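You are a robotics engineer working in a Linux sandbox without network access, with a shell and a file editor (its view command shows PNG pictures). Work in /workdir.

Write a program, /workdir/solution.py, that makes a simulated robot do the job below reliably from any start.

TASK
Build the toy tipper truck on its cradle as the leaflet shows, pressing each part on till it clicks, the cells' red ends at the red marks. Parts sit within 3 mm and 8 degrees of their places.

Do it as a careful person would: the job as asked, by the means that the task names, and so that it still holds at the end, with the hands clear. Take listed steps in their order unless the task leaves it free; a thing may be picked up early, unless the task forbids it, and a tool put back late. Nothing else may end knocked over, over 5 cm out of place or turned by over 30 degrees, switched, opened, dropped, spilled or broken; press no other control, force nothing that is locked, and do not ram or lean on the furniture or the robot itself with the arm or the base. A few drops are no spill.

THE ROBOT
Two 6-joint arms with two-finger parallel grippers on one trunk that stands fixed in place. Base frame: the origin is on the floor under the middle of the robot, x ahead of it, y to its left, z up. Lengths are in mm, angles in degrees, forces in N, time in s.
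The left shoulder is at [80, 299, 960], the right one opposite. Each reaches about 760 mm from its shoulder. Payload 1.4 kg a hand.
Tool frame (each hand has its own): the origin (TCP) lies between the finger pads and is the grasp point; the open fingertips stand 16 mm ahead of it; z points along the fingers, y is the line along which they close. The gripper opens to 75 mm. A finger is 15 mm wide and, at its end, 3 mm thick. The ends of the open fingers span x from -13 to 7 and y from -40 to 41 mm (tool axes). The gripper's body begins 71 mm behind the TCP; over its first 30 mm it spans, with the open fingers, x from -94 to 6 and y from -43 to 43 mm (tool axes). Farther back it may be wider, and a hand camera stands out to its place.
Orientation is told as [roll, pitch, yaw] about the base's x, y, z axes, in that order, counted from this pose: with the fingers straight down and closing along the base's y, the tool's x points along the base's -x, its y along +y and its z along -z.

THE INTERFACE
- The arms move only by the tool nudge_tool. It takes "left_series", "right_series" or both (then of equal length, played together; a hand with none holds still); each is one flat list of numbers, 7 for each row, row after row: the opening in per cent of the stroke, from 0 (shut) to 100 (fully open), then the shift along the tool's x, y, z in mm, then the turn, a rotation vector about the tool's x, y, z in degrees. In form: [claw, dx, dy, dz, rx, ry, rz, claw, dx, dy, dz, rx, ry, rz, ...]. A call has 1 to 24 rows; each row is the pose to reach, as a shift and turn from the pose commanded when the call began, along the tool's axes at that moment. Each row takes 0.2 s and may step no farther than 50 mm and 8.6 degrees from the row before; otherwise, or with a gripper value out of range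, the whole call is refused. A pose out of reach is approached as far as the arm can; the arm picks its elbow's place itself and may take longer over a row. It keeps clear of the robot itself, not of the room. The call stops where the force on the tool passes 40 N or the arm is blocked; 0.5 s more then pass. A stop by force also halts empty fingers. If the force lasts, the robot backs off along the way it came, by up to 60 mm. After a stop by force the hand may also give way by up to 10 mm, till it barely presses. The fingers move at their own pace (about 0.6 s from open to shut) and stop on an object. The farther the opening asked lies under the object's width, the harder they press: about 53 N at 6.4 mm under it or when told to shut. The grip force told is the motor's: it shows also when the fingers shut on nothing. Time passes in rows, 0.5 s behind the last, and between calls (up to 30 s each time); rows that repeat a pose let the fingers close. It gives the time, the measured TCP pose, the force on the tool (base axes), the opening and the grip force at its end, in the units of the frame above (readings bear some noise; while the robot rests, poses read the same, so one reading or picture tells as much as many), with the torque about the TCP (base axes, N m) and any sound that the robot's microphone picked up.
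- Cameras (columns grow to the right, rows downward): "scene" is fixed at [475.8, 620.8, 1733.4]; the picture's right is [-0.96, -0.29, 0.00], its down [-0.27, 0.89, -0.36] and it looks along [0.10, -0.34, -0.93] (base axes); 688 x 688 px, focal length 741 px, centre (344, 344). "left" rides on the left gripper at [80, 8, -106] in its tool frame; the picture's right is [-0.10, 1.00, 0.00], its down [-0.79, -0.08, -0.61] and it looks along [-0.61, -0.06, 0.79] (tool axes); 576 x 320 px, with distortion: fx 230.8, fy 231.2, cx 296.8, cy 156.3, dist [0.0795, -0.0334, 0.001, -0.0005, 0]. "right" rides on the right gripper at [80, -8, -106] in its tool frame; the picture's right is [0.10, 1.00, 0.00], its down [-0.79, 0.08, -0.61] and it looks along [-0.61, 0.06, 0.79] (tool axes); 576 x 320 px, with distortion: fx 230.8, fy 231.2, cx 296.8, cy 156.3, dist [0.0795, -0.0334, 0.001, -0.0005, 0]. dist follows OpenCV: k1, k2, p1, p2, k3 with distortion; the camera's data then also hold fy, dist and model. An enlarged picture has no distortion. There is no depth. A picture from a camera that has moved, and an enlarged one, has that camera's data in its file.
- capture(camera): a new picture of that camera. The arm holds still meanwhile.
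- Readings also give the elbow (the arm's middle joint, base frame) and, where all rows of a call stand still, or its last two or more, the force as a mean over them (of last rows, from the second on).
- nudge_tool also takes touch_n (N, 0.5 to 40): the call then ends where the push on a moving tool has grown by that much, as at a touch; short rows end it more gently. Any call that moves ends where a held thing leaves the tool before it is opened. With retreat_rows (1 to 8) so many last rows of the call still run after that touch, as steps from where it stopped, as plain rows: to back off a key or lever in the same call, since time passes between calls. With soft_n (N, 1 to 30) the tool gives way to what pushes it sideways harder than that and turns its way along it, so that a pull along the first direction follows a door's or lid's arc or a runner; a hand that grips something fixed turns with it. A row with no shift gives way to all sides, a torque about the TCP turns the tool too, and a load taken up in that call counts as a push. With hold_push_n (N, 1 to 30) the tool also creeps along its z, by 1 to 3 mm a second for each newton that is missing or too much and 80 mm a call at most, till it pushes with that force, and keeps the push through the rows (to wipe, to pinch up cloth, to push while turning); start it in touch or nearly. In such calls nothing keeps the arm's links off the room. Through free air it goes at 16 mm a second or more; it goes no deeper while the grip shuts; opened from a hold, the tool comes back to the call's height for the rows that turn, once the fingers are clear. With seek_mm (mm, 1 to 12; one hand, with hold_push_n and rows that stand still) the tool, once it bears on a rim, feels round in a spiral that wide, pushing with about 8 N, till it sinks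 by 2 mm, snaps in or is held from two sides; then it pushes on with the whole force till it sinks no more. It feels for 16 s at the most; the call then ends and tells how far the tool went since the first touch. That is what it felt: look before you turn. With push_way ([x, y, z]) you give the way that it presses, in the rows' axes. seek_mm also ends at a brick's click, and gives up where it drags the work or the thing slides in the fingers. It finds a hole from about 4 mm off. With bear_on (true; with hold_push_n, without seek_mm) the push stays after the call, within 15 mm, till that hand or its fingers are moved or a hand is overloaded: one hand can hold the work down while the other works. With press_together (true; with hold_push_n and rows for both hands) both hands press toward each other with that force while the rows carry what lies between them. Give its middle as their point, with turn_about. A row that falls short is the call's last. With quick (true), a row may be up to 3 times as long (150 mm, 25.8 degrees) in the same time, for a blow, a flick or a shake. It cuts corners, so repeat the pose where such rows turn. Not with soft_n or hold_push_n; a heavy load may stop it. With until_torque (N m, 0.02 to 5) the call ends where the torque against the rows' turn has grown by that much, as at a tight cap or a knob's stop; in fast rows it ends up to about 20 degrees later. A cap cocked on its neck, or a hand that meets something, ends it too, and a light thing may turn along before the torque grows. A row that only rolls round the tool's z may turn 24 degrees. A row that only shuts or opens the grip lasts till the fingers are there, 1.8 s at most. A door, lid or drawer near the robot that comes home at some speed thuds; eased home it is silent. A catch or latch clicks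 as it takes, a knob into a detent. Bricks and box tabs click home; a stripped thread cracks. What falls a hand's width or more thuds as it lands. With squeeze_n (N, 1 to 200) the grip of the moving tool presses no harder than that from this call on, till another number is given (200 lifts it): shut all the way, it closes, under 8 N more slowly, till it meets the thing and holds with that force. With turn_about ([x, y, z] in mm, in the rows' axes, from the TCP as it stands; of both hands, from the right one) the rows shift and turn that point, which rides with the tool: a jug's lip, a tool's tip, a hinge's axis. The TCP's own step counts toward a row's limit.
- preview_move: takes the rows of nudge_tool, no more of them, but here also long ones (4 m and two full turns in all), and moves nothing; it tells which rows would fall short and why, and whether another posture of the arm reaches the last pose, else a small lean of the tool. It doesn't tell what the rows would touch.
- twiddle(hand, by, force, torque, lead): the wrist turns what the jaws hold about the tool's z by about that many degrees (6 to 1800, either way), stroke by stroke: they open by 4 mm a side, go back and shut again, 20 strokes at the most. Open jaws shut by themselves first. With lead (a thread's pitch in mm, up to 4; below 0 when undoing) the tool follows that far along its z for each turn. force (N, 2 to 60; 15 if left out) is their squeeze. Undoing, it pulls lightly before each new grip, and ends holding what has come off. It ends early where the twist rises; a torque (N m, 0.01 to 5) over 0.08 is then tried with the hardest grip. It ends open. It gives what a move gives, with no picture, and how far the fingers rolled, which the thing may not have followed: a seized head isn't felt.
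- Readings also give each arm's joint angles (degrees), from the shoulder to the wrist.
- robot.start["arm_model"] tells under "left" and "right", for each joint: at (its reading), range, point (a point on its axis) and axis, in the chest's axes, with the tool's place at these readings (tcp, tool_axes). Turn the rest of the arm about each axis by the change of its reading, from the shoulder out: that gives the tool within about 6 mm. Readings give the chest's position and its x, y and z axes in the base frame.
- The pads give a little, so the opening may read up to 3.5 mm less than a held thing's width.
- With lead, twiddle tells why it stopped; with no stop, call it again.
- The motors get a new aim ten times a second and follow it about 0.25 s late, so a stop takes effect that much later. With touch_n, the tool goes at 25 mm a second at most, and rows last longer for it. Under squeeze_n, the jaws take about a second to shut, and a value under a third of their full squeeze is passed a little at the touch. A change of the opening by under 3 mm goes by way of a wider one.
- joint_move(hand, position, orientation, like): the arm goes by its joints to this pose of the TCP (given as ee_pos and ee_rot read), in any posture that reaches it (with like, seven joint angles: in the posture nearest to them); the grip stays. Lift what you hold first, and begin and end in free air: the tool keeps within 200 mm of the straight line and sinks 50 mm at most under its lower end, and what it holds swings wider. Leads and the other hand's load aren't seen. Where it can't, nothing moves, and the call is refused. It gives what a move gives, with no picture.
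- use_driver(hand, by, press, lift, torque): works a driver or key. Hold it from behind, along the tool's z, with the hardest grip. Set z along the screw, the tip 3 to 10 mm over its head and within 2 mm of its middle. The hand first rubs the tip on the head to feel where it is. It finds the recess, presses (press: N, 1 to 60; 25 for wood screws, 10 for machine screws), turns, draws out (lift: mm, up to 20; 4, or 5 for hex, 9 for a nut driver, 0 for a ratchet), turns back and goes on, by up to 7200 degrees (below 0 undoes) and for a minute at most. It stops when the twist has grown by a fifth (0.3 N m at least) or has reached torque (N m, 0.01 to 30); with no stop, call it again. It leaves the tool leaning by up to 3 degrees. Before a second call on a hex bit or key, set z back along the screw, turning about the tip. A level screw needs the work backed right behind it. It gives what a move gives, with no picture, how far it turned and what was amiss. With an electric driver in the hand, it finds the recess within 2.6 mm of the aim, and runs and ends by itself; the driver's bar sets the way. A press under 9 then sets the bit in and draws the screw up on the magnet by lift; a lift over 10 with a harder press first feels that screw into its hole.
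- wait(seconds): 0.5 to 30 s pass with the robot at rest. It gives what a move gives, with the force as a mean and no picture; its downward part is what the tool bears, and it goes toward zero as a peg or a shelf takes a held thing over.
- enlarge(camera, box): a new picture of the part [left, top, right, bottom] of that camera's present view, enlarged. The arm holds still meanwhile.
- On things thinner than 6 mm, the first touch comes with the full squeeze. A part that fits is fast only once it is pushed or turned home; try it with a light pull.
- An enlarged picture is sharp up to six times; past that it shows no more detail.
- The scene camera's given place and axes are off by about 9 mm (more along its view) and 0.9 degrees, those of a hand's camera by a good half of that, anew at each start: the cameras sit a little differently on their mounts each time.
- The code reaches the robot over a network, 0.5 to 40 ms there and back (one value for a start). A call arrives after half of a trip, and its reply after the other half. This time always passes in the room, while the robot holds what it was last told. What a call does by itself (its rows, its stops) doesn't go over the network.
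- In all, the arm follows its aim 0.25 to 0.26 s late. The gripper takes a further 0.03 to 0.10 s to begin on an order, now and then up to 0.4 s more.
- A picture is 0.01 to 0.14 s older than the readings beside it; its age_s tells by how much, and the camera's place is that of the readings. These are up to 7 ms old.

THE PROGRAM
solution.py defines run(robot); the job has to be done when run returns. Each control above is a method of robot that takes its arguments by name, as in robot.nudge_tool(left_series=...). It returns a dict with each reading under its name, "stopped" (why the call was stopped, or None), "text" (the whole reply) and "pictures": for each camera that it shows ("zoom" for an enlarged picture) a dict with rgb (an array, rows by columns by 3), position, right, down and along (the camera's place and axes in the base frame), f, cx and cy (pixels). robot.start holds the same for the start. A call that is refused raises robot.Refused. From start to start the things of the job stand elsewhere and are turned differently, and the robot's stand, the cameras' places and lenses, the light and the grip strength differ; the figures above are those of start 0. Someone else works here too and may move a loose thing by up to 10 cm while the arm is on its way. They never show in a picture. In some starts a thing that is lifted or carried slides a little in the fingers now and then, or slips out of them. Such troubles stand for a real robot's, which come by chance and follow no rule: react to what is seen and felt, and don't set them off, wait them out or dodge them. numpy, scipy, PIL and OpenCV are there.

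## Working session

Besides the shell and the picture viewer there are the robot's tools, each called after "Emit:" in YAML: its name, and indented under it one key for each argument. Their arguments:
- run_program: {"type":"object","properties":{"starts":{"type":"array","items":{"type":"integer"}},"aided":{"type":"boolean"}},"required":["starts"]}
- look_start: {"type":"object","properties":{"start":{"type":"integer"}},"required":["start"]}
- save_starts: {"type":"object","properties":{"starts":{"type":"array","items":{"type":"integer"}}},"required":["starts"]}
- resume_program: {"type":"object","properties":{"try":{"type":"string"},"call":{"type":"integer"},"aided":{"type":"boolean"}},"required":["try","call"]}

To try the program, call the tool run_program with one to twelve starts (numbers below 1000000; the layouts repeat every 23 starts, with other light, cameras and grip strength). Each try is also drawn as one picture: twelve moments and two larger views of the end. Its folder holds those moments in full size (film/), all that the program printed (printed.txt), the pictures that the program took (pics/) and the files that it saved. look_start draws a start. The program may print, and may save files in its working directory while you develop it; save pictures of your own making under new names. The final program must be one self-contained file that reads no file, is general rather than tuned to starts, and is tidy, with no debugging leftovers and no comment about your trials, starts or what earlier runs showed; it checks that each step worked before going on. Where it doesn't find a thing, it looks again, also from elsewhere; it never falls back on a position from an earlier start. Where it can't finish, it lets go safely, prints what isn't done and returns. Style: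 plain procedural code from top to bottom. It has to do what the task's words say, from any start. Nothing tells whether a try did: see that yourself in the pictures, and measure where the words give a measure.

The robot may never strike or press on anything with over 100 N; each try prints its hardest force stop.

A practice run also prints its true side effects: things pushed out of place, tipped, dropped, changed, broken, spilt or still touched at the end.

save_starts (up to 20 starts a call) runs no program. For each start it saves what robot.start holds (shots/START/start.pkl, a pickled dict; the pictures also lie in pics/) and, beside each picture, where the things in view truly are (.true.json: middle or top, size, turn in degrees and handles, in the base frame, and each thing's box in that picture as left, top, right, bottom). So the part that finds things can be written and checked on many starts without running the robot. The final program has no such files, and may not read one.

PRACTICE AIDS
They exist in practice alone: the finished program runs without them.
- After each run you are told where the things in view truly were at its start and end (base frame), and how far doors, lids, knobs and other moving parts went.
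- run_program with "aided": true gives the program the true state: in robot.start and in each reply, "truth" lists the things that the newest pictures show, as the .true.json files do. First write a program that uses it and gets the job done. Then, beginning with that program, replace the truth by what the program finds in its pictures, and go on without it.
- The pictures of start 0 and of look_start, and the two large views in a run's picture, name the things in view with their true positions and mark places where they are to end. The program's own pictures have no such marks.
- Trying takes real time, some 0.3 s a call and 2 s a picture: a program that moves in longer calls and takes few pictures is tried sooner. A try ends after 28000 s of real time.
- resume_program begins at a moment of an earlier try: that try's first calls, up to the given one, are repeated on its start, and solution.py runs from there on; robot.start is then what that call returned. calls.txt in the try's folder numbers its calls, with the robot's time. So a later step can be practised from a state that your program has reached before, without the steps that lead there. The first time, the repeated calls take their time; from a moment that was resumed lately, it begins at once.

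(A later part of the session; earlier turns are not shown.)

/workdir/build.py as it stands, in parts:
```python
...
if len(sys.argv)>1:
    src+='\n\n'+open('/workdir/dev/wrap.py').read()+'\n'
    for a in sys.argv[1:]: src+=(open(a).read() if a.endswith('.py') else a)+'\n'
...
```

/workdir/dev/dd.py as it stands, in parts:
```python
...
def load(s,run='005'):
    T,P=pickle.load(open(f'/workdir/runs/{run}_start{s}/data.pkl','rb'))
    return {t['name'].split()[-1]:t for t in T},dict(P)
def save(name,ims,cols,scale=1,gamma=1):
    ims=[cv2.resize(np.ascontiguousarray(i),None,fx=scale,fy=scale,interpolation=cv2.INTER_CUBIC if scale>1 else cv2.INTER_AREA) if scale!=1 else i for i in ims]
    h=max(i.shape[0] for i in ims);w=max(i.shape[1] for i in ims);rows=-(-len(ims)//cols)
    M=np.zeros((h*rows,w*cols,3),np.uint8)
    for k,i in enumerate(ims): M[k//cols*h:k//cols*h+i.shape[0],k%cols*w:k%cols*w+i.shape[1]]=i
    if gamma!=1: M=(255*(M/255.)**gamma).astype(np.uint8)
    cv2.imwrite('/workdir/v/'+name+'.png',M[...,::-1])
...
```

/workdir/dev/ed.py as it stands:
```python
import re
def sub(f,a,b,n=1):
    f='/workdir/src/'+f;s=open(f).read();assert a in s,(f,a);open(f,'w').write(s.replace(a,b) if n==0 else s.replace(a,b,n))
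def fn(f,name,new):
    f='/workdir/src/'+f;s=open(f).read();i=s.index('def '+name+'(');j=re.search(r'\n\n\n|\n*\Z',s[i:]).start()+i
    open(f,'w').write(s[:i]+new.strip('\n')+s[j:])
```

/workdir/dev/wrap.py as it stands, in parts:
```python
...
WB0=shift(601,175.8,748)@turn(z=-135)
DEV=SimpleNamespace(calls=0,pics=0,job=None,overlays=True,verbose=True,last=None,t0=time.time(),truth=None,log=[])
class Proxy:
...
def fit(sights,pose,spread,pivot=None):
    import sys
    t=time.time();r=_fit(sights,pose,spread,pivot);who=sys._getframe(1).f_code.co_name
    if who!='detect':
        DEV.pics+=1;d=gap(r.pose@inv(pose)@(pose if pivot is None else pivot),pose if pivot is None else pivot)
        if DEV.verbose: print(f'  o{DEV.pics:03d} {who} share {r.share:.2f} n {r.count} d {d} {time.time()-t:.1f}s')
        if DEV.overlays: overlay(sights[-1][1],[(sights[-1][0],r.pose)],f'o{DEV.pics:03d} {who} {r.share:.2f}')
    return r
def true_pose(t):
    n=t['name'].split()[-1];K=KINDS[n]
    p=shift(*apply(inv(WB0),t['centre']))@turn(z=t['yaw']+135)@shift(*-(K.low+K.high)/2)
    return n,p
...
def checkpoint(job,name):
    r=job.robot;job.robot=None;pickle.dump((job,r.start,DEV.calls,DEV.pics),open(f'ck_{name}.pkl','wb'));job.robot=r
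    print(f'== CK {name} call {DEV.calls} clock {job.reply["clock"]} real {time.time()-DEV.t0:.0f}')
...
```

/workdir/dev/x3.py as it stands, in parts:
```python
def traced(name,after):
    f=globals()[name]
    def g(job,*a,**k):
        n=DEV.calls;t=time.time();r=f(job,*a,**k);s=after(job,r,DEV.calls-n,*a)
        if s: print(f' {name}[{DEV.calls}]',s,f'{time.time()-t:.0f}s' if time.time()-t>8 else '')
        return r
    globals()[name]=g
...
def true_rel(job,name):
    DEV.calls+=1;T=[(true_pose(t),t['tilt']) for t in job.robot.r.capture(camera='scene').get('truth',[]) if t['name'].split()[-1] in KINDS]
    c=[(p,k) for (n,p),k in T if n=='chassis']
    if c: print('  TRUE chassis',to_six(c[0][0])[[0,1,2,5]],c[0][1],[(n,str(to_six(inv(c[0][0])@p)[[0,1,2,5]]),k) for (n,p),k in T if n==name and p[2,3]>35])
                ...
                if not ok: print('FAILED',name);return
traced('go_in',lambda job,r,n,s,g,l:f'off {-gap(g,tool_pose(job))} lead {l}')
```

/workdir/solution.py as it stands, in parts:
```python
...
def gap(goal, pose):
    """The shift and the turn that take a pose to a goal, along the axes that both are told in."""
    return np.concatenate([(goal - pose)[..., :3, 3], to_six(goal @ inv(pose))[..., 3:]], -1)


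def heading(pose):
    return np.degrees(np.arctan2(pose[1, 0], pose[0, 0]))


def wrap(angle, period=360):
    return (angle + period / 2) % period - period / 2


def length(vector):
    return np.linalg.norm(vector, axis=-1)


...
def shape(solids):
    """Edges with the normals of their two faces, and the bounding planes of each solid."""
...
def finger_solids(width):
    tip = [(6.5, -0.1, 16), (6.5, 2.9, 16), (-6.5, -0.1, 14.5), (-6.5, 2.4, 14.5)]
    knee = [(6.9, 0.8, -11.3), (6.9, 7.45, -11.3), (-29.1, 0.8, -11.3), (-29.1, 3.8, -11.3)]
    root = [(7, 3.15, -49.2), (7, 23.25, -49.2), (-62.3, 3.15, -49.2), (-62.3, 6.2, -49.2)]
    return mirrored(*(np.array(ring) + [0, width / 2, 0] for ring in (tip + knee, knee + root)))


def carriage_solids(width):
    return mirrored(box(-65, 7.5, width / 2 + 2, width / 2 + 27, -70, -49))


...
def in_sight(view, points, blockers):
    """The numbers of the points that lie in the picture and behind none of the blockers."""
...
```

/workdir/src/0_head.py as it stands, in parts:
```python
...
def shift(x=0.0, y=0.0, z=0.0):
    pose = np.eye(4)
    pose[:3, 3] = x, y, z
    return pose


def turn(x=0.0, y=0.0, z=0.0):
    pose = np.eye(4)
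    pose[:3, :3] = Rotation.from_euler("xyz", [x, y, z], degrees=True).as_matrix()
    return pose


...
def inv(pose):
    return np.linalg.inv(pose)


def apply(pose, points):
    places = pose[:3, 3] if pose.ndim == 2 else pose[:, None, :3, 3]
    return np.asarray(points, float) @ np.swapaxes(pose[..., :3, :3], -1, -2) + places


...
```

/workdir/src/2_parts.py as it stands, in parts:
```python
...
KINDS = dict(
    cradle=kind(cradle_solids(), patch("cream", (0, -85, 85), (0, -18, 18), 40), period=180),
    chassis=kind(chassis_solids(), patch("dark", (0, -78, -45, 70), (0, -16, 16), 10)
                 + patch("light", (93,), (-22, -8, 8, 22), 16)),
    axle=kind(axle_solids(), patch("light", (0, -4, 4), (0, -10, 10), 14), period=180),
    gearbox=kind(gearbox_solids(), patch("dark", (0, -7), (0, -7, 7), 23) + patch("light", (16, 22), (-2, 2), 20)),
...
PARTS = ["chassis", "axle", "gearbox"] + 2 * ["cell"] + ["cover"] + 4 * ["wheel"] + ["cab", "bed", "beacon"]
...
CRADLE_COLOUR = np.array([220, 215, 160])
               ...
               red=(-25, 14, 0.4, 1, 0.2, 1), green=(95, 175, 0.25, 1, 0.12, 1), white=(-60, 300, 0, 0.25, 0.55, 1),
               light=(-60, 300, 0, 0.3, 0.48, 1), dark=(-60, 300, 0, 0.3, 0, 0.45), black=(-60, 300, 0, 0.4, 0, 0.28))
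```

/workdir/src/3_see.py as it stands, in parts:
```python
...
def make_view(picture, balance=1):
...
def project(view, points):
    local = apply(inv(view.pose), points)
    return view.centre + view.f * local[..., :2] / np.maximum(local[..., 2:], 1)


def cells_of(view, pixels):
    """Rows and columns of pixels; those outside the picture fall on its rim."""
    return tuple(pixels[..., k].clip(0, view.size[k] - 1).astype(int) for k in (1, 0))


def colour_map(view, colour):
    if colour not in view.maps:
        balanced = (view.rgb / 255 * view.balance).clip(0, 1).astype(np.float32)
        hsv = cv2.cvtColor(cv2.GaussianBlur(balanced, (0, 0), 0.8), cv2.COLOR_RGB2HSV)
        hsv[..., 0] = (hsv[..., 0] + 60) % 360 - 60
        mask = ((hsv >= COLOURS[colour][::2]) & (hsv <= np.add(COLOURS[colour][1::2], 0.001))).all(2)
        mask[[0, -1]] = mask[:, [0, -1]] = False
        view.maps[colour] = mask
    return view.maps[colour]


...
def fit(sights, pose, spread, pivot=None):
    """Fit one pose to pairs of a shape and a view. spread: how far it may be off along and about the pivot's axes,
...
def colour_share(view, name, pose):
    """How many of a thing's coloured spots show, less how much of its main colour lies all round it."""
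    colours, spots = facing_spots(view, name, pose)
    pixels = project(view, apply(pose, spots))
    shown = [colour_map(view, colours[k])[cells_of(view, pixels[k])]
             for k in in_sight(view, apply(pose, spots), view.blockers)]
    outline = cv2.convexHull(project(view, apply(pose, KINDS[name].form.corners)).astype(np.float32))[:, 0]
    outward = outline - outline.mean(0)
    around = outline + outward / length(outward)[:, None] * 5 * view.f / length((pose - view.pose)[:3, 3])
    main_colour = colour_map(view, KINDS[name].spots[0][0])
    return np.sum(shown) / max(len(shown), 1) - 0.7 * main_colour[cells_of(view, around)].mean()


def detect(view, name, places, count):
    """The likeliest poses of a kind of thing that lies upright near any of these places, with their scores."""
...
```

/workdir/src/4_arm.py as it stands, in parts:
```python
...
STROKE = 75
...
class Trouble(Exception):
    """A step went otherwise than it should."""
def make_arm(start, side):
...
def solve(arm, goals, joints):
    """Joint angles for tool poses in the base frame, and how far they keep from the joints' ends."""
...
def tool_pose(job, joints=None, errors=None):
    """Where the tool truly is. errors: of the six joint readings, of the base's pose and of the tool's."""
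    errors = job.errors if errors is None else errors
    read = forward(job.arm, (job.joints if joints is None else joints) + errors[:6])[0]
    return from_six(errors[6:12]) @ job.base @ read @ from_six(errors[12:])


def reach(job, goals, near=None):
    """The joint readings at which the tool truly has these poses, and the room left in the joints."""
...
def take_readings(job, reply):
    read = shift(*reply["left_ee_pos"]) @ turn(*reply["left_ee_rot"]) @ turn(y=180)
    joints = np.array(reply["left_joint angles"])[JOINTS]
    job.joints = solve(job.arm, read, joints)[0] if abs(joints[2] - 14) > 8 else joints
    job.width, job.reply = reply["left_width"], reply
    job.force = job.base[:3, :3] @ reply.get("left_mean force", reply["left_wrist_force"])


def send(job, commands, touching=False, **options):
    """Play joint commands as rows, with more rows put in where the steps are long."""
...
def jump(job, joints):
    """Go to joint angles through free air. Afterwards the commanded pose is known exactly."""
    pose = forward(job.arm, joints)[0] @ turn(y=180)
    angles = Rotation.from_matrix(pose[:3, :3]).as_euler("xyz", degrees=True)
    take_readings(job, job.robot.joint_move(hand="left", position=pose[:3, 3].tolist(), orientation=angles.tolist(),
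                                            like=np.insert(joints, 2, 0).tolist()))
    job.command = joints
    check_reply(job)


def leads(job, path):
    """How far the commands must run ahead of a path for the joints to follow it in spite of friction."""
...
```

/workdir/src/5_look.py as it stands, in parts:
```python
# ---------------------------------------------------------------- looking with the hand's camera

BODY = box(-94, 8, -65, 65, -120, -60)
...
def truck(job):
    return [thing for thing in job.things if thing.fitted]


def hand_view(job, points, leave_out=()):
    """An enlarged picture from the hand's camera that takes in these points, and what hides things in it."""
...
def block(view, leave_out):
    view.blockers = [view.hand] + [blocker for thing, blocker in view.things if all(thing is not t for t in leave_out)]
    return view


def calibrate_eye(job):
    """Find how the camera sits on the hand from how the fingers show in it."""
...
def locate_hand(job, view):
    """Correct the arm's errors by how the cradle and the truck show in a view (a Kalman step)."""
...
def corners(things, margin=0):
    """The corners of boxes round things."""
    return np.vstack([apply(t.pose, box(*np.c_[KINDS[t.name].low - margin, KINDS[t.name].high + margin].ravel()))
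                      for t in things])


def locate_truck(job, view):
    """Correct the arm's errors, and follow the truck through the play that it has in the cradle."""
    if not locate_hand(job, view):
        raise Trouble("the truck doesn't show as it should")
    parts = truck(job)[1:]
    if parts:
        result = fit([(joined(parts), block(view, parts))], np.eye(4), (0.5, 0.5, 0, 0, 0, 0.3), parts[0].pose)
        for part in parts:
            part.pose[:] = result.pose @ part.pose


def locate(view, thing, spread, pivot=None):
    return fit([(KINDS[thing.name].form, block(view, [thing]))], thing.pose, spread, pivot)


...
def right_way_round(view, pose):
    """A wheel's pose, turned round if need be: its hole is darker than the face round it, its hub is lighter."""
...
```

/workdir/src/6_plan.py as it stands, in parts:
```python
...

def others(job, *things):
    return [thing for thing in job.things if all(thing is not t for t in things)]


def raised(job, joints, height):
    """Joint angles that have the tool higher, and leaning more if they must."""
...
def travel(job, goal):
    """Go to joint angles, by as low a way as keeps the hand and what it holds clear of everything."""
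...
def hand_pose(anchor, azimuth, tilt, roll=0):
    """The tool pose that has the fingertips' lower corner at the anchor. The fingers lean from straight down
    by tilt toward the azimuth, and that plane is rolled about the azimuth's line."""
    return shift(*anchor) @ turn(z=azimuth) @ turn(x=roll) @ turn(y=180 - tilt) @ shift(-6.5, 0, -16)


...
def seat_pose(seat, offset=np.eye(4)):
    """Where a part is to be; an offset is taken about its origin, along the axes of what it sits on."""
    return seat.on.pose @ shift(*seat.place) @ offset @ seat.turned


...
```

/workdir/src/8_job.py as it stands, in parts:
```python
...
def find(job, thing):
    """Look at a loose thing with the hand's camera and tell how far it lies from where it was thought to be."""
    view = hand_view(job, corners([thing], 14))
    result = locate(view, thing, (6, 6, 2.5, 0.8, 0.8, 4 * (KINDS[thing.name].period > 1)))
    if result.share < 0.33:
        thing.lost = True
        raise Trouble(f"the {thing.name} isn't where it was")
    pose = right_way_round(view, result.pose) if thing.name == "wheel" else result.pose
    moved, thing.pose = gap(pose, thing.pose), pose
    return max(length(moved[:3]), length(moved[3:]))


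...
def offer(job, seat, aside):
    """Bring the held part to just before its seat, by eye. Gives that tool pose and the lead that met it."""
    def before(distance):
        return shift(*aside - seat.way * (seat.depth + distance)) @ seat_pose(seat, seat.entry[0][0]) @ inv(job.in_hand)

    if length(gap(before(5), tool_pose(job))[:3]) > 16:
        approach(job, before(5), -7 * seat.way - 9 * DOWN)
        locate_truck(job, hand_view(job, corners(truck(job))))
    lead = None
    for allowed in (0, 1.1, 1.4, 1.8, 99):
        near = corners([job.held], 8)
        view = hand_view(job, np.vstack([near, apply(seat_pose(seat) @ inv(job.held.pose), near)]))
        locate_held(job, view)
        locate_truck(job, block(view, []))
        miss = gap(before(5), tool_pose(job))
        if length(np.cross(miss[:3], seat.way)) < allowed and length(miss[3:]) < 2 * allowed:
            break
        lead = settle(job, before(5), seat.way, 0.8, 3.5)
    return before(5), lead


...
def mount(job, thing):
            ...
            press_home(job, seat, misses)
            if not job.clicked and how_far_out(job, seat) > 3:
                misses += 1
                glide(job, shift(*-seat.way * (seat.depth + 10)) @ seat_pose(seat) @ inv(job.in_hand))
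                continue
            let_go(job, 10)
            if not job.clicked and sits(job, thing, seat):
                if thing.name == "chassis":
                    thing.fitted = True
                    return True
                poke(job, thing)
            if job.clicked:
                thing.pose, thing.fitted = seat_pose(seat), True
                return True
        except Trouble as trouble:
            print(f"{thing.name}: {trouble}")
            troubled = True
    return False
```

```bash
cd /workdir && cat > /tmp/a.py <<'E'
import os;os.environ['OMP_NUM_THREADS']='1'
import sys;sys.path.insert(0,'/workdir/dev')
from dd import save
import pickle
exec(''.join(open(f'/workdir/src/{n}.py').read() for n in('0_head','1_shapes','2_parts','3_see')))
np.set_printoptions(suppress=True,precision=2,linewidth=250)
WB=shift(601,175.8,748)@turn(z=-135);WW=pickle.load(open('/tmp/W.pkl','rb'))
ims=[]
for s in (2,7,9):
    D=pickle.load(open(f'/workdir/runs/029_start{s}/data.pkl','rb'));T=D['truth']
    v=make_view(D['all']);v.pose=inv(WW[s])@v.pose
    v.balance=CRADLE_COLOUR/np.median(v.rgb[cells_of(v,project(v,[p for _,p in KINDS['cradle'].spots]))],0)
    n='gearbox';t=[x for x in T if x['name'].endswith(n)][0];K=KINDS[n]
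    p=shift(*apply(inv(WB),t['centre']))@turn(z=t['yaw']+135)@shift(*-(K.low+K.high)/2)
    r=fit([(K.form,v)],p,(3,3,0,0,0,5));print(s,r.share,colour_share(v,n,r.pose),p[:3,3])
    g=np.mgrid[-400:380:4,-260:90:4,0:1].reshape(3,-1).T*1.
    print([(round(a,2),b[:2,3].round().tolist()) for a,b in detect(v,n,g,4)])
    im=v.rgb.copy();im[colour_map(v,'dark')]=(255,0,255);im[colour_map(v,'light')]=(0,255,0);ims.append(im)
save('a',ims,3,.8)
E
python3 /tmp/a.py
```

```text
2 0.39971268116448627 0.7064516129032259 [ -36.23 -208.93   -0.6 ]
[(np.float64(1.1), [-37.0, -209.0]), (np.float64(1.1), [-200.0, 68.0]), (np.float64(0.9), [-204.0, -122.0]), (np.float64(0.87), [-56.0, 41.0])]
7 0.4374466253961262 0.6393939393939394 [ -69.95 -201.35   -0.6 ]
[(np.float64(1.11), [-70.0, -202.0]), (np.float64(1.06), [-87.0, -183.0]), (np.float64(1.02), [72.0, -199.0]), (np.float64(0.95), [-175.0, -223.0])]
9 0.40455873455919744 0.30000000000000004 [ -79.45 -179.33   -0.6 ]
[(np.float64(0.99), [-165.0, -149.0]), (np.float64(0.85), [-173.0, -227.0]), (np.float64(0.77), [-93.0, 76.0]), (np.float64(0.76), [-107.0, 16.0])]
```

View /workdir/v/a.png

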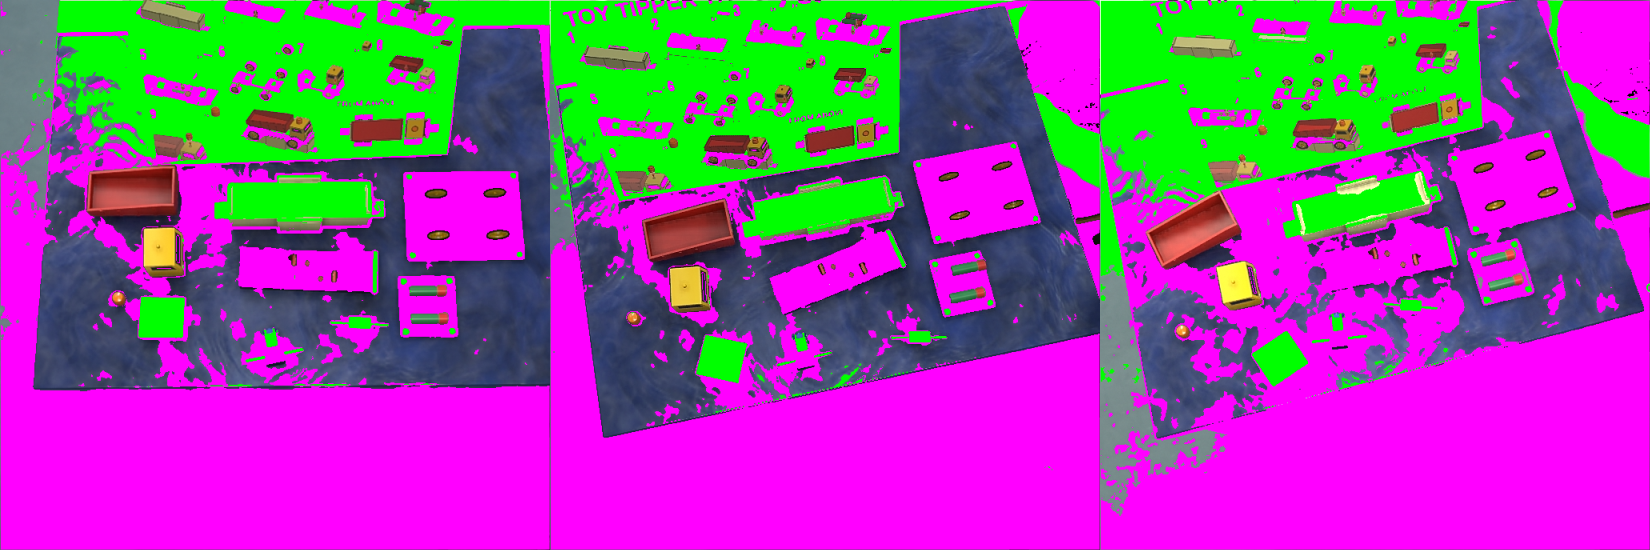

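```bash
cd /workdir && python3 - <<'E'
import sys
sys.path.insert(0,'/workdir/dev')
from ed import *
sub('2_parts.py','light=(-60, 300, 0, 0.3, 0.48, 1), dark=(-60, 300, 0, 0.3, 0, 0.45), black=(-60, 300, 0, 0.4, 0, 0.28))','light=(-60, 300, 0, 0.26, 0.48, 1), dark=(-60, 300, 0, 0.15, 0, 0.45), black=(-60, 300, 0, 0.2, 0, 0.28))')
sub('3_see.py','''        hsv[..., 0] = (hsv[..., 0] + 60) % 360 - 60
''','''        hsv[..., 0] = (hsv[..., 0] + 60) % 360 - 60
        hsv[..., 1] *= np.minimum(hsv[..., 2] / 0.33, 1)
''')
sub('3_see.py','- 0.7 * main_colour','- 0.5 * main_colour')
E
(python3 dev/d2.py "range(6)" > /tmp/o1 & python3 dev/d2.py "range(6,12)" > /tmp/o2; wait); cat /tmp/o1 /tmp/o2 | cut -d'|' -f2-
```

```text
cel 1.71 1.70  |bed 1.48 /1.17 |cab 1.46 /1.14 |cov 1.69 /1.03 |bea 1.29  |axl 1.56 /0.98 |cha 1.44 /0.77 |whe 1.51 1.49 1.49 1.44 /0.99 |gea 1.43 /1.08 25s
cel 1.64 1.59  |bed 1.53 /0.99 |cab 1.45 /1.08 |cov 1.71 /1.06 |bea 1.21  |axl 1.48 /1.10 |cha 1.41 /0.85 |whe 1.44 1.39 1.32 1.31 /1.04 |gea 1.44 /0.91 22s
cel 1.74 1.65  |bed 1.49 /1.21 |cab 1.27 /1.02 |cov 1.67 /1.08 |bea 1.28  |axl 1.55 /1.10 |cha 1.43 /0.73 |whe 1.49 1.47 1.46 1.45 /0.86 |gea 1.39 /0.94 24s
cel 1.56 1.55  |bed 1.48 /1.17 |cab 1.47 /0.96 |cov 1.67 /1.09 |bea 1.10  |axl 1.54 /1.07 |cha 1.43 /0.78 |whe 1.53 1.42 1.40 1.37 /0.89 |gea 1.45 /1.12 26s
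cel 1.70 1.68  |bed 1.54 /1.01 |cab 1.20  |cov 1.74 /1.01 |bea 1.26  |axl 1.52 /1.01 |cha 1.44 /0.82 |whe 1.48 1.42 1.34 1.27 /0.87 |gea 1.47 /0.95 21s
cel 1.55 1.50  |bed 1.51 /1.04 |cab 1.48 /1.20 |cov 1.66 /0.98 |bea 1.13  |axl 1.51 /1.15 |cha 1.41 /0.77 |whe 1.48 1.41 1.40 1.37 /0.95 |gea 1.41 /1.13 25s
cel 1.64 1.58  |bed 1.62 /1.07 |cab 1.57 /1.11 |cov 1.67 /1.25 |bea 1.42  |axl 1.58 /1.17 |cha 1.42 /0.60 |whe 1.51 1.43 1.42 1.30 /1.00 |gea 1.49 /1.01 24s
cel 1.74 1.70  |bed 1.63 /0.79 |cab 1.26  |cov 1.78 /1.07 |bea 1.26  |axl 1.52 /0.96 |cha 1.42 /0.83 |whe 1.55 1.52 1.46 1.45 /1.11 |gea 1.44 /1.06 24s
cel 1.59 1.52  |bed 1.51 /0.82 |cab 1.36!7,179 /1.05 |cov 1.77 /1.32 |bea 1.28  |axl 1.55 /1.02 |cha 1.41 /0.77 |whe 1.57 1.52 1.43 1.32 /0.97 |gea 1.41 /1.16 24s
cel 1.67 1.66  |bed 1.56 /1.25 |cab 1.27 /0.90 |cov 1.58!3,90 /1.43 |bea 1.15  |axl 1.52 /1.08 |cha 1.44 /0.86 |whe 1.59 1.54 1.45 1.44 /0.94 |gea 1.43 /1.00 27s
cel 1.59 1.35!6,4 /0.87 |bed 1.44 /1.16 |cab 1.63 /1.04 |cov 1.58 /1.18 |bea 1.54 /0.93 |axl 1.61 /1.14 |cha 1.43 /0.92 |whe 1.44 1.44 1.42 1.38 /1.08 |gea 1.49 /1.12 24s
cel 1.69 1.62  |bed 1.52 /1.14 |cab 1.41 /0.96 |cov 1.61 /1.07 |bea 1.33  |axl 1.56 /0.96 |cha 1.44 /0.71 |whe 1.48 1.39 1.38 1.35 /0.91 |gea 1.45 /0.98 25s
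```

```bash
cd /workdir && python3 - <<'E'
import sys,re
sys.path.insert(0,'/workdir/dev')
from ed import *
fn('5_look.py','hand_view','''def look(job, points, camera="left"):
    """An enlarged picture that takes in these points, and what hides things in it."""
    lens, tool = job.robot.start["pictures"][camera], tool_pose(job)
    pose, least = (tool @ job.eye, 0.3) if camera == "left" else (job.scene, 0.2)
    size = np.array(lens["rgb"].shape[1::-1])
    local = apply(inv(pose), points)
    pixels = ([lens["cx"], lens["cy"]] + 1.03 * lens["f"] * local[:, :2] / local[:, 2:].clip(20)).clip(0, size)
    half = size * np.clip(((np.ptp(pixels, axis=0) + 30) / size).max(), least, 1) / 2
    middle = ((pixels.min(0) + pixels.max(0)) / 2).clip(half, size - half)
    frame = np.r_[middle - half, middle + half].round().astype(int).tolist()
    view = make_view(job.robot.enlarge(camera=camera, box=frame)["pictures"]["zoom"], job.balance[camera])
    view.pose = pose
    if job.held:
        job.held.pose = tool @ job.in_hand
    view.hand = (shape(finger_solids(job.width) + carriage_solids(job.width) + [BODY]), tool)
    return block(job, view, [])
''')
fn('5_look.py','block','''def block(job, view, leave_out):
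    """The view with the hand and all things but these as what may hide something."""
    view.blockers = [view.hand] + [(KINDS[thing.name].form, thing.pose) for thing in others(job, *leave_out)]
    return view


def others(job, *things):
    return [thing for thing in job.things if not thing.lost and all(thing is not t for t in things)]
''')
sub('6_plan.py','''def others(job, *things):
    return [thing for thing in job.things if all(thing is not t for t in things)]


''','')
for f in ('5_look.py','8_job.py'):
    s=open('src/'+f).read()
    s=s.replace('hand_view(','look(').replace('block(view, ','block(job, view, ')
    s=re.sub(r'(?<![_\w])locate\(view, ','locate(job, view, ',s).replace('locate(look(','locate(job, look(')
    s=s.replace('locate_truck(job, block(job, view, []))','locate_truck(job, view)')
    open('src/'+f,'w').write(s)
sub('5_look.py','looking with the hand\'s camera','looking')
sub('4_arm.py','''    take_readings(job, job.robot.joint_move(hand="left", position=pose[:3, 3].tolist(), orientation=angles.tolist(),
                                            like=np.insert(joints, 2, 0).tolist()))
    job.command = joints
''','''    try:
        take_readings(job, job.robot.joint_move(hand="left", position=pose[:3, 3].tolist(), orientation=angles.tolist(),
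                                                like=np.insert(joints, 2, 0).tolist()))
    except job.robot.Refused:
        return send(job, [joints])
    job.command = joints
''')
open('src/7_survey.py','w').write('''# ---------------------------------------------------------------- finding the things on the table

TABLE_HEIGHTS = (750, 800, 700, 850, 650)
WORK_AREA = np.mgrid[-380:351:4, -260:81:4, 0:1].reshape(3, -1).T
PLAINEST_FIRST = ("cell", "bed", "cab", "cover", "beacon", "axle", "chassis", "wheel", "gearbox")
ASIDE_OF_TABLE = shift(150, 520, 1000) @ turn(z=60) @ turn(y=180)


def new_thing(name, pose=None):
    """A thing of the job. Without a pose it counts as lost till it is found."""
    return SimpleNamespace(name=name, pose=pose, home=pose, lost=pose is None, fitted=False, taken=False)


def balance_colours(job, view, camera):
    spots = np.array([spot for _, spot in KINDS["cradle"].spots])
    shown = spots[in_sight(view, spots, [view.hand])]
    if len(shown):
        job.balance[camera] = CRADLE_COLOUR / np.median(view.rgb[cells_of(view, project(view, shown))], 0).clip(60)


def find_cradle(job):
    """Find the cradle with the scene camera and make its frame the one that places are told in."""
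    view = make_view(job.robot.capture(camera="scene")["pictures"]["scene"])
    places = np.mgrid[150:900:5, -500:1000:5, 0:1].reshape(3, -1).T
    places = places[length(places[:, :2] - job.arm.points[0, :2]) < 780]
    found = (pose for height in TABLE_HEIGHTS
             for score, pose in detect(view, "cradle", places + [0, 0, height], 1) if score > 1.12)
    pose, job.scene = next(found, None), view.pose
    if pose is None:
        raise Trouble("the cradle doesn't show")
    if apply(inv(pose), job.arm.points[0])[1] > 0:
        pose = pose @ turn(z=180)
    view = look(job, corners([new_thing("cradle", pose)], 40), "scene")
    sight = apply(inv(pose), view.pose[:3, 3])
    spread = np.diag([3.0, 3, 0, 0, 0, 2])
    spread[:3, 2] = 25 * sight / length(sight)
    job.base = inv(fit([(KINDS["cradle"].form, view)], pose, spread[:, [0, 1, 2, 5]]).pose)
    job.scene = view.pose = job.base @ view.pose
    view.hand = (view.hand[0], tool_pose(job))
    balance_colours(job, view, "scene")
    job.things[0].pose, job.things[0].lost, job.things[0].fitted = np.eye(4), False, True


def best_way_round(view, name, pose, spread):
    """Fit a thing as it is thought to lie and turned round: the best score of edges and colours, and that pose."""
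    middle = shift(*(KINDS[name].low + KINDS[name].high) / 2)
    angles = dict(cover=(0, 90), cab=(0, 90, 180, 270), wheel=(0,)).get(name, range(0, KINDS[name].period, 180))
    fits = [fit([(KINDS[name].form, view)], pose @ middle @ turn(z=angle) @ inv(middle), spread) for angle in angles]
    score, pose = max(((f.share + colour_share(view, name, f.pose), f.pose) for f in fits), key=lambda pair: pair[0])
    return score, right_way_round(view, pose) if name == "wheel" else pose


def spot(job, view, camera, thing):
    """Look for a lost thing in a view of the table, and make sure of it in a closer one."""
    places = WORK_AREA + [0, 0, KINDS[thing.name].rest]
    for other in (other for other in others(job) if other.name != "holder"):
        local, size = apply(inv(other.pose), places), KINDS[other.name]
        places = places[((local < size.low - 6) | (local > size.high + 6))[:, :2].any(1)]
    for _, pose in detect(block(job, view, []), thing.name, places, 3):
        close = look(job, corners([new_thing(thing.name, pose)], 20), camera)
        score, pose = best_way_round(close, thing.name, pose, (2, 2, 0, 0, 0, 3 * (KINDS[thing.name].period > 1)))
        if score > 1.15:
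            if thing.name == "beacon":
                outward = pose[:3, 3] - apply(job.base, job.arm.points[0])
                pose = shift(*pose[:3, 3]) @ turn(z=np.degrees(np.arctan2(outward[1], outward[0])))
            thing.pose, thing.lost = pose, False
            return


def spot_lost(job, camera):
    view = look(job, WORK_AREA, camera)
    for thing in sorted((t for t in job.things if t.lost), key=lambda t: PLAINEST_FIRST.index(t.name)):
        spot(job, view, camera, thing)


def step_aside(job):
    travel(job, solve(job.arm, ASIDE_OF_TABLE, job.joints)[0])


def survey(job):
    """Find the lost things: with the scene camera, and failing that with the hand's, from several places."""
    step_aside(job)
    spot_lost(job, "scene")
    for anchor, azimuth, tilt in (((30, -190, 130), 110, 5), ((-110, -130, 130), 150, 25), ((200, -130, 130), 90, 0)):
        if any(thing.lost for thing in job.things):
            travel(job, reach(job, hand_pose(anchor, azimuth, tilt))[0])
            spot_lost(job, "left")


def find_hand(job):
    """Learn how the hand truly stands by looking at the cradle from several sides."""
    seen = 0
    for anchor, azimuth, tilt in (((30, -65, 150), 115, 15), ((0, -10, 110), 110, 25),
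                                  ((-30, 0, 110), 180, 35), ((40, -30, 100), 75, 40)):
        travel(job, reach(job, hand_pose(anchor, azimuth, tilt))[0])
        view = look(job, corners(truck(job), 10 if seen else 60))
        if locate_hand(job, view):
            if not seen and len(truck(job)) == 1:
                balance_colours(job, view, "left")
            seen += 1
    if seen < 2:
        raise Trouble("the hand's camera doesn't see the cradle")
''')
open('src/9_run.py','w').write('''# ---------------------------------------------------------------- the job


def make_job(robot):
    """All that is known of the arm, the cameras and the things, as it stands at the start."""
    doubt = np.r_[1, 1.5, 1.5, 1.5, 1.5, 1.5, 15, 15, 18, 0.3, 0.3, 1.2, 2, 2, 2, 0.5, 0.5, 0.5]
    job = SimpleNamespace(robot=robot, arm=make_arm(robot.start, "left"), base=np.eye(4), errors=np.zeros(18),
                          doubt=np.diag(doubt ** 2), opening=STROKE, held=None, clicked=False,
                          balance=dict(scene=1, left=1), things=[new_thing(name) for name in ["cradle"] + PARTS])
    take_readings(job, robot.start)
    job.command = job.joints
    job.eye = inv(tool_pose(job)) @ make_view(robot.start["pictures"]["left"]).pose
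    return job


def get_ready(job):
    """Take the hands out of the scene camera's way, find the things, and learn the hand's errors."""
    job.robot.joint_move(hand="right", position=[260, -250, 1020], orientation=[0, 0, 0],
                         like=job.robot.start["right_joint angles"])
    jump(job, solve(job.arm, ASIDE_OF_TABLE, job.joints)[0])
    find_cradle(job)
    spot_lost(job, "scene")
    for tilt in (40, 30, 50):
        travel(job, reach(job, hand_pose((20, -10, 150), 90, tilt))[0])
        if calibrate_eye(job):
            break
    find_hand(job)
    if any(thing.lost for thing in job.things):
        survey(job)
    job.things += [new_thing("holder", shift(*thing.pose[:2, 3])) for thing in others(job) if KINDS[thing.name].rest]
    for thing in others(job):
        thing.home = thing.pose.copy()


def build_truck(job):
    for name in PARTS:
        loose = [thing for thing in job.things if thing.name == name and not thing.fitted]
        if loose:
            mount(job, min(loose, key=lambda thing: np.inf if thing.lost else thing.pose[:2, 3] @ [0.1, 1]))
''')
sub('8_job.py','''                    thing.fitted = True
                    return True
''','''                    thing.fitted = True
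                    return
''')
sub('8_job.py','''seat_pose(seat), True
                return True
''','''seat_pose(seat), True
                return
''')
sub('8_job.py','''            troubled = True
    return False
''','''            troubled = True
    raise Trouble(f"the {thing.name} can't be fitted")
''')
s=open('dev/x3.py').read()
i=s.index("ORDER=");j=s.index("traced('go_in'")
s=s[:i]+'''_mount=mount
def mount(job,t):
    try: _mount(job,t)
    finally:
        if job.robot.start.get('truth'): true_rel(job,t.name)
        checkpoint(job,t.name+str(sum(o.fitted and o.name==t.name for o in job.things)))
def part(job,n,k=0): return [t for t in job.things if t.name==n][k]
_bw=best_way_round
def best_way_round(view,name,pose,spread):
    r=_bw(view,name,pose,spread);print(f' spot {name} {r[0]:.2f} {r[1][:2,3]} h {heading(r[1]):.0f}');return r
'''
open('dev/x3.py','w').write(s)
s=open('dev/wrap.py').read().replace("if who!='detect':","if who not in('detect','<listcomp>','best_way_round'):");open('dev/wrap.py','w').write(s)
E
cat > dev/r.py <<'E'
def run(robot):
    DEV.verbose=False
    job=make_job(Proxy(robot));get_ready(job);checkpoint(job,'ready')
    print('base',gap(inv(job.base),WB0),'errors',job.errors,'bal',job.balance)
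    T=[true_pose(t) for t in robot.capture(camera='scene')['truth']+robot.start['truth'] if t['name'].split()[-1] in KINDS]
    o=''
    for t in job.things[1:]:
        if t.lost: o+=' LOST '+t.name
        elif t.name!='holder':
            e=min((length((p-t.pose)[:2,3]),wrap(heading(p)-heading(t.pose),KINDS[t.name].period)) for n,p in T+[(t.name,shift(999))] if n==t.name);o+=f' {t.name[:3]} {e[0]:.0f},{e[1]:.0f}'
    print(o)
E
python3 build.py dev/x3.py dev/r.py; grep -n "view.things\|hand_view" src/*.py; python3 -c "exec(open('solution.py').read())"; python3 --version; cat build.py
```

```text
Python 3.13.15
import sys,glob
src=''.join(open(f).read() for f in sorted(glob.glob('/workdir/src/*.py')))
if len(sys.argv)>1:
    src+='\n\n'+open('/workdir/dev/wrap.py').read()+'\n'
    for a in sys.argv[1:]: src+=(open(a).read() if a.endswith('.py') else a)+'\n'
open('/workdir/solution.py','w').write(src.rstrip()+'\n')
compile(src,'s','exec')
```

Emit:
run_program:
  starts: [1,8,9,28]
  aided: true

```text
start 1: the program ran to its end; ended at 138 s after 56 calls; force stops 0; side effects: none; picture: runs/030_start1/film.png
truly, at the start (base frame, mm): truck chassis middle [530.0, 240.0, 765.0], turned -133.0 degrees; drive gearbox middle [504.0, 343.0, 759.0], turned -53.0 degrees; front axle middle [421.0, 239.0, 755.0], turned -37.0 degrees; truck wheel middle [439.0, 73.0, 776.0], turned -135.0 degrees; truck wheel middle [382.0, 17.0, 776.0], turned -135.0 degrees; truck wheel middle [482.0, 30.0, 776.0], turned -135.0 degrees; truck wheel middle [425.0, -26.0, 776.0], turned -135.0 degrees; pen cell middle [361.0, 164.0, 761.0], turned -135.0 degrees; pen cell middle [393.0, 142.0, 761.0], turned -135.0 degrees; battery cover middle [556.0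, 410.0, 758.0], turned -126.0 degrees; truck cab middle [684.0, 372.0, 776.0], turned -135.0 degrees; roof beacon middle [760.0, 420.0, 756.0], turned -170.0 degrees; tipper bed middle [755.0, 322.0, 769.0], turned -133.0 degrees
truly, at the end (base frame, mm): truck chassis middle [530.0, 240.0, 765.0], turned -133.0 degrees; drive gearbox middle [504.0, 343.0, 759.0], turned -53.0 degrees; front axle middle [421.0, 239.0, 755.0], turned -37.0 degrees; truck wheel middle [439.0, 73.0, 776.0], turned -135.0 degrees; truck wheel middle [382.0, 17.0, 776.0], turned -135.0 degrees; truck wheel middle [482.0, 30.0, 776.0], turned -135.0 degrees; truck wheel middle [425.0, -26.0, 776.0], turned -135.0 degrees; pen cell middle [361.0, 164.0, 761.0], turned -135.0 degrees; pen cell middle [393.0, 142.0, 761.0], turned -135.0 degrees; battery cover middle [556.0, 410.0, 758.0], turned -126.0 degrees; truck cab middle [684.0, 372.0, 776.0], turned -135.0 degrees; roof beacon middle [760.0, 420.0, 756.0], turned -170.0 degrees; tipper bed middle [755.0, 322.0, 769.0], turned -133.0 degrees; truck leaflet middle [718.0, 49.0, 881.0], turned -134.0 degrees
 spot cell 1.80 [ 178.8 -161.6] h 0
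 spot cell 1.88 [ 172.1 -123.4] h 0
 spot bed 1.32 [-212.1    6.6] h 2
 spot cab 1.29 [-196.7  -80.4] h -0
 spot cover 1.70 [-133.9 -197.4] h 9
 spot beacon 1.51 [-285.   -59.6] h 0
 spot axle 1.54 [  82.8 -171.9] h 98
 spot chassis 1.48 [  2.5 -95.2] h 2
 spot wheel 1.26 [188.4 -41.4] h 0
 spot wheel 1.23 [267.4  19.1] h 2
 spot wheel 1.05 [188.   19.1] h 1
 spot wheel 1.26 [268.4 -41.4] h 1
 spot wheel 1.08 [188.   19.1] h 1
 spot wheel 0.88 [-215.5  -45.2] h 13
 spot wheel 0.87 [174.4  17.2] h 15
 spot gearbox 1.32 [ -51.3 -198.6] h 81
 spot wheel 1.07 [188.   19.1] h 1
 spot wheel 0.83 [-198.4  -44.3] h 7
 spot wheel 0.51 [175.8  20.5] h 28
 spot wheel 1.33 [187.5  13.9] h -180
== CK ready call 55 clock 132.5 real 275
base [24.8  6.  13.7  0.   0.   0.9] errors [ -1.1   0.6  -2.    3.6  -1.1  -1.1 -20.7  18.7   9.   -0.2   0.1   0.4  -0.8  -1.8   0.8  -0.3   0.3   0.2] bal {'scene': array([1.1, 1.1, 1.1]), 'left': array([1.3, 1.2, 1.1])}
 cha 1,0 axl 0,0 gea 1,1 cel 1,-0 cel 1,-0 cov 0,-0 whe 1,-0 whe 1,-2 whe 2,-1 whe 5,180 cab 1,0 bed 1,0 bea 1,-0

start 8: the program ran to its end; ended at 104 s after 41 calls; force stops 0; side effects: none; picture: runs/030_start8/film.png
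truly, at the start (base frame, mm): truck chassis middle [532.0, 250.0, 765.0], turned -130.0 degrees; drive gearbox middle [511.0, 369.0, 759.0], turned -57.0 degrees; front axle middle [438.0, 278.0, 755.0], turned -61.0 degrees; truck wheel middle [439.0, 73.0, 776.0], turned -135.0 degrees; truck wheel middle [382.0, 17.0, 776.0], turned -135.0 degrees; truck wheel middle [482.0, 30.0, 776.0], turned -135.0 degrees; truck wheel middle [425.0, -26.0, 776.0], turned -135.0 degrees; pen cell middle [365.0, 169.0, 761.0], turned -135.0 degrees; pen cell middle [393.0, 142.0, 761.0], turned -135.0 degrees; battery cover middle [641.0, 431.0, 758.0], turned -145.0 degrees; truck cab middle [694.0, 369.0, 776.0], turned -133.0 degrees; roof beacon middle [722.0, 418.0, 756.0], turned -144.0 degrees; tipper bed middle [781.0, 346.0, 769.0], turned -137.0 degrees
truly, at the end (base frame, mm): truck chassis middle [532.0, 250.0, 765.0], turned -130.0 degrees; drive gearbox middle [511.0, 369.0, 759.0], turned -57.0 degrees; front axle middle [438.0, 278.0, 755.0], turned -61.0 degrees; truck wheel middle [439.0, 73.0, 776.0], turned -135.0 degrees; truck wheel middle [382.0, 17.0, 776.0], turned -135.0 degrees; truck wheel middle [482.0, 30.0, 776.0], turned -135.0 degrees; truck wheel middle [425.0, -26.0, 776.0], turned -135.0 degrees; pen cell middle [365.0, 169.0, 761.0], turned -135.0 degrees; pen cell middle [393.0, 142.0, 761.0], turned -135.0 degrees; battery cover middle [641.0, 431.0, 758.0], turned -145.0 degrees; truck cab middle [694.0, 369.0, 776.0], turned -133.0 degrees; roof beacon middle [722.0, 418.0, 756.0], turned -144.0 degrees; tipper bed middle [781.0, 346.0, 769.0], turned -137.0 degrees; truck leaflet middle [736.0, 59.0, 881.0], turned -135.0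 degrees; toy motor middle [788.0, -67.0, 758.0], turned -151.0 degrees; toy motor middle [750.0, -111.0, 758.0], turned 32.0 degrees
 spot cell 1.80 [ 173.5 -161.8] h -0
 spot cell 1.81 [ 173.3 -123.2] h 0
 spot bed 1.54 [-247.8    7.5] h -2
 spot cab 1.26 [-201.4  -70.1] h 2
 spot cover 1.56 [-208.9 -151.9] h 170
 spot beacon 1.67 [-257.   -85.2] h 0
 spot axle 1.46 [  43.8 -187.1] h 74
 spot chassis 1.44 [  -5.9 -101.7] h 5
 spot wheel 1.28 [269.4  19.2] h 0
 spot wheel 1.29 [188.9  19.2] h 0
 spot wheel 1.24 [189.2 -41. ] h 0
 spot wheel 1.23 [269.7 -41. ] h 0
 spot gearbox 1.47 [ -73.6 -211.8] h 78
== CK ready call 40 clock 102.5 real 213
base [-13.  -13.1 -28.1   0.    0.   -1.6] errors [  1.1   1.1   0.2   1.5   1.   -3.5   8.3   4.  -21.3   0.    0.   -0.   -1.4   0.5  -0.8   0.1   0.1   0.4] bal {'scene': array([0.9, 0.9, 0.9]), 'left': array([0.9, 0.9, 0.8])}
 cha 1,-0 axl 1,0 gea 2,-0 cel 2,0 cel 2,-0 cov 0,0 whe 2,-0 whe 2,-0 whe 2,-0 whe 3,-0 cab 1,-0 bed 1,0 bea 1,-0

start 9: the program ran to its end; ended at 103 s after 41 calls; force stops 0; side effects: none; picture: runs/030_start9/film.png
truly, at the start (base frame, mm): truck chassis middle [527.0, 223.0, 765.0], turned -137.0 degrees; drive gearbox middle [537.0, 350.0, 759.0], turned -53.0 degrees; front axle middle [466.0, 267.0, 755.0], turned -64.0 degrees; truck wheel middle [439.0, 73.0, 776.0], turned -135.0 degrees; truck wheel middle [382.0, 17.0, 776.0], turned -135.0 degrees; truck wheel middle [482.0, 30.0, 776.0], turned -135.0 degrees; truck wheel middle [425.0, -26.0, 776.0], turned -135.0 degrees; pen cell middle [365.0, 169.0, 761.0], turned -135.0 degrees; pen cell middle [393.0, 142.0, 761.0], turned -135.0 degrees; battery cover middle [586.0, 426.0, 758.0], turned -115.0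 degrees; truck cab middle [689.0, 367.0, 776.0], turned -136.0 degrees; roof beacon middle [728.0, 463.0, 756.0], turned -125.0 degrees; tipper bed middle [793.0, 332.0, 769.0], turned -122.0 degrees
truly, at the end (base frame, mm): truck chassis middle [527.0, 223.0, 765.0], turned -137.0 degrees; drive gearbox middle [537.0, 350.0, 759.0], turned -53.0 degrees; front axle middle [466.0, 267.0, 755.0], turned -64.0 degrees; truck wheel middle [439.0, 73.0, 776.0], turned -135.0 degrees; truck wheel middle [382.0, 17.0, 776.0], turned -135.0 degrees; truck wheel middle [482.0, 30.0, 776.0], turned -135.0 degrees; truck wheel middle [425.0, -26.0, 776.0], turned -135.0 degrees; pen cell middle [365.0, 169.0, 761.0], turned -135.0 degrees; pen cell middle [393.0, 142.0, 761.0], turned -135.0 degrees; battery cover middle [586.0, 426.0, 758.0], turned -115.0 degrees; truck cab middle [689.0, 367.0, 776.0], turned -136.0 degrees; roof beacon middle [728.0, 463.0, 756.0], turned -125.0 degrees; tipper bed middle [793.0, 332.0, 769.0], turned -122.0 degrees; truck leaflet middle [729.0, 49.0, 881.0], turned -135.0 degrees; toy motor middle [788.0, -66.0, 758.0], turned -151.0 degrees; toy motor middle [750.0, -110.0, 758.0], turned 32.0 degrees
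 spot cell 1.73 [ 172.9 -161.9] h 0
 spot cell 1.81 [ 172.7 -123.3] h 0
 spot bed 1.40 [-246.8   26.5] h 13
 spot cab 1.26 [-197.   -72.5] h -1
 spot cover 1.69 [-166.3 -187.5] h 20
 spot beacon 1.58 [-293.3 -112.6] h 0
 spot axle 1.39 [  31.8 -159.3] h 72
 spot chassis 1.44 [ 17.4 -85.4] h -2
 spot wheel 1.38 [188.8 -41.2] h 0
 spot wheel 1.26 [188.8  19.3] h 0
 spot wheel 1.35 [269.1 -41.2] h 0
 spot wheel 1.23 [269.1  19.2] h 0
 spot gearbox 1.39 [ -79.1 -180. ] h 81
== CK ready call 40 clock 101.9 real 215
base [  4.3   0.1 -24.    0.    0.   -0.7] errors [  0.2   1.1  -0.    0.3  -0.5  -3.8  -6.4   3.4 -16.4  -0.    0.   -0.5  -1.    0.2  -0.3  -0.3   0.4   0.4] bal {'scene': array([0.9, 0.8, 0.8]), 'left': array([1., 1., 1.])}
 cha 2,0 axl 1,-1 gea 1,1 cel 1,-0 cel 2,-0 cov 0,-0 whe 2,-0 whe 2,-0 whe 2,-0 whe 2,-0 cab 0,0 bed 1,-0 bea 1,-0

start 28: the program ran to its end; ended at 105 s after 41 calls; force stops 0; side effects: none; picture: runs/030_start28/film.png
truly, at the start (base frame, mm): truck chassis middle [529.0, 231.0, 765.0], turned -129.0 degrees; drive gearbox middle [513.0, 371.0, 759.0], turned -44.0 degrees; front axle middle [428.0, 276.0, 755.0], turned -33.0 degrees; truck wheel middle [439.0, 73.0, 776.0], turned -135.0 degrees; truck wheel middle [382.0, 17.0, 776.0], turned -135.0 degrees; truck wheel middle [482.0, 30.0, 776.0], turned -135.0 degrees; truck wheel middle [425.0, -26.0, 776.0], turned -135.0 degrees; pen cell middle [365.0, 169.0, 761.0], turned -135.0 degrees; pen cell middle [393.0, 142.0, 761.0], turned -135.0 degrees; battery cover middle [630.0, 397.0, 758.0], turned -138.0 degrees; truck cab middle [675.0, 333.0, 776.0], turned -147.0 degrees; roof beacon middle [747.0, 430.0, 756.0], turned -171.0 degrees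; tipper bed middle [759.0, 298.0, 769.0], turned -134.0 degrees
truly, at the end (base frame, mm): truck chassis middle [529.0, 231.0, 765.0], turned -129.0 degrees; drive gearbox middle [513.0, 371.0, 759.0], turned -44.0 degrees; front axle middle [428.0, 276.0, 755.0], turned -33.0 degrees; truck wheel middle [439.0, 73.0, 776.0], turned -135.0 degrees; truck wheel middle [382.0, 17.0, 776.0], turned -135.0 degrees; truck wheel middle [482.0, 30.0, 776.0], turned -135.0 degrees; truck wheel middle [425.0, -26.0, 776.0], turned -135.0 degrees; pen cell middle [365.0, 169.0, 761.0], turned -135.0 degrees; pen cell middle [393.0, 142.0, 761.0], turned -135.0 degrees; battery cover middle [630.0, 397.0, 758.0], turned -138.0 degrees; truck cab middle [675.0, 333.0, 776.0], turned -147.0 degrees; roof beacon middle [747.0, 430.0, 756.0], turned -171.0 degrees; tipper bed middle [759.0, 298.0, 769.0], turned -134.0 degrees; truck leaflet middle [729.0, 49.0, 881.0], turned -135.0 degrees; toy motor middle [788.0, -66.0, 758.0], turned -151.0 degrees; toy motor middle [750.0, -110.0, 758.0], turned 32.0 degrees
 spot cell 1.80 [ 173.4 -122.9] h 0
 spot cell 1.79 [ 173.8 -161.4] h 0
 spot bed 1.60 [-198.5   26.2] h 1
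 spot cab 1.27 [-162.3  -57.9] h -12
 spot cover 1.51 [-176.7 -135.6] h -3
 spot beacon 1.67 [-283.   -75.4] h 0
 spot axle 1.47 [  53.4 -193. ] h 102
 spot chassis 1.47 [ 10.4 -90. ] h 6
 spot wheel 1.35 [268.1  19.1] h 1
 spot wheel 1.23 [188.3  19.2] h 1
 spot wheel 1.21 [188.7 -41.3] h -0
 spot wheel 1.22 [269.1 -41.1] h -0
 spot gearbox 1.36 [ -74.3 -211. ] h 91
== CK ready call 40 clock 104.1 real 217
base [  4.5  -5.6 -17.3   0.    0.    0.7] errors [-0.3  0.6  0.9 -0.2  0.3  1.7  0.8 12.6 -8.8 -0.   0.   0.8 -0.2 -1.2 -1.7 -0.2  0.  -0.2] bal {'scene': array([1.2, 1.1, 1.1]), 'left': array([1.1, 1.1, 1.1])}
 cha 2,0 axl 2,-0 gea 1,0 cel 2,-0 cel 2,-0 cov 0,0 whe 1,-1 whe 1,-1 whe 2,0 whe 2,0 cab 1,-0 bed 1,0 bea 1,0
```

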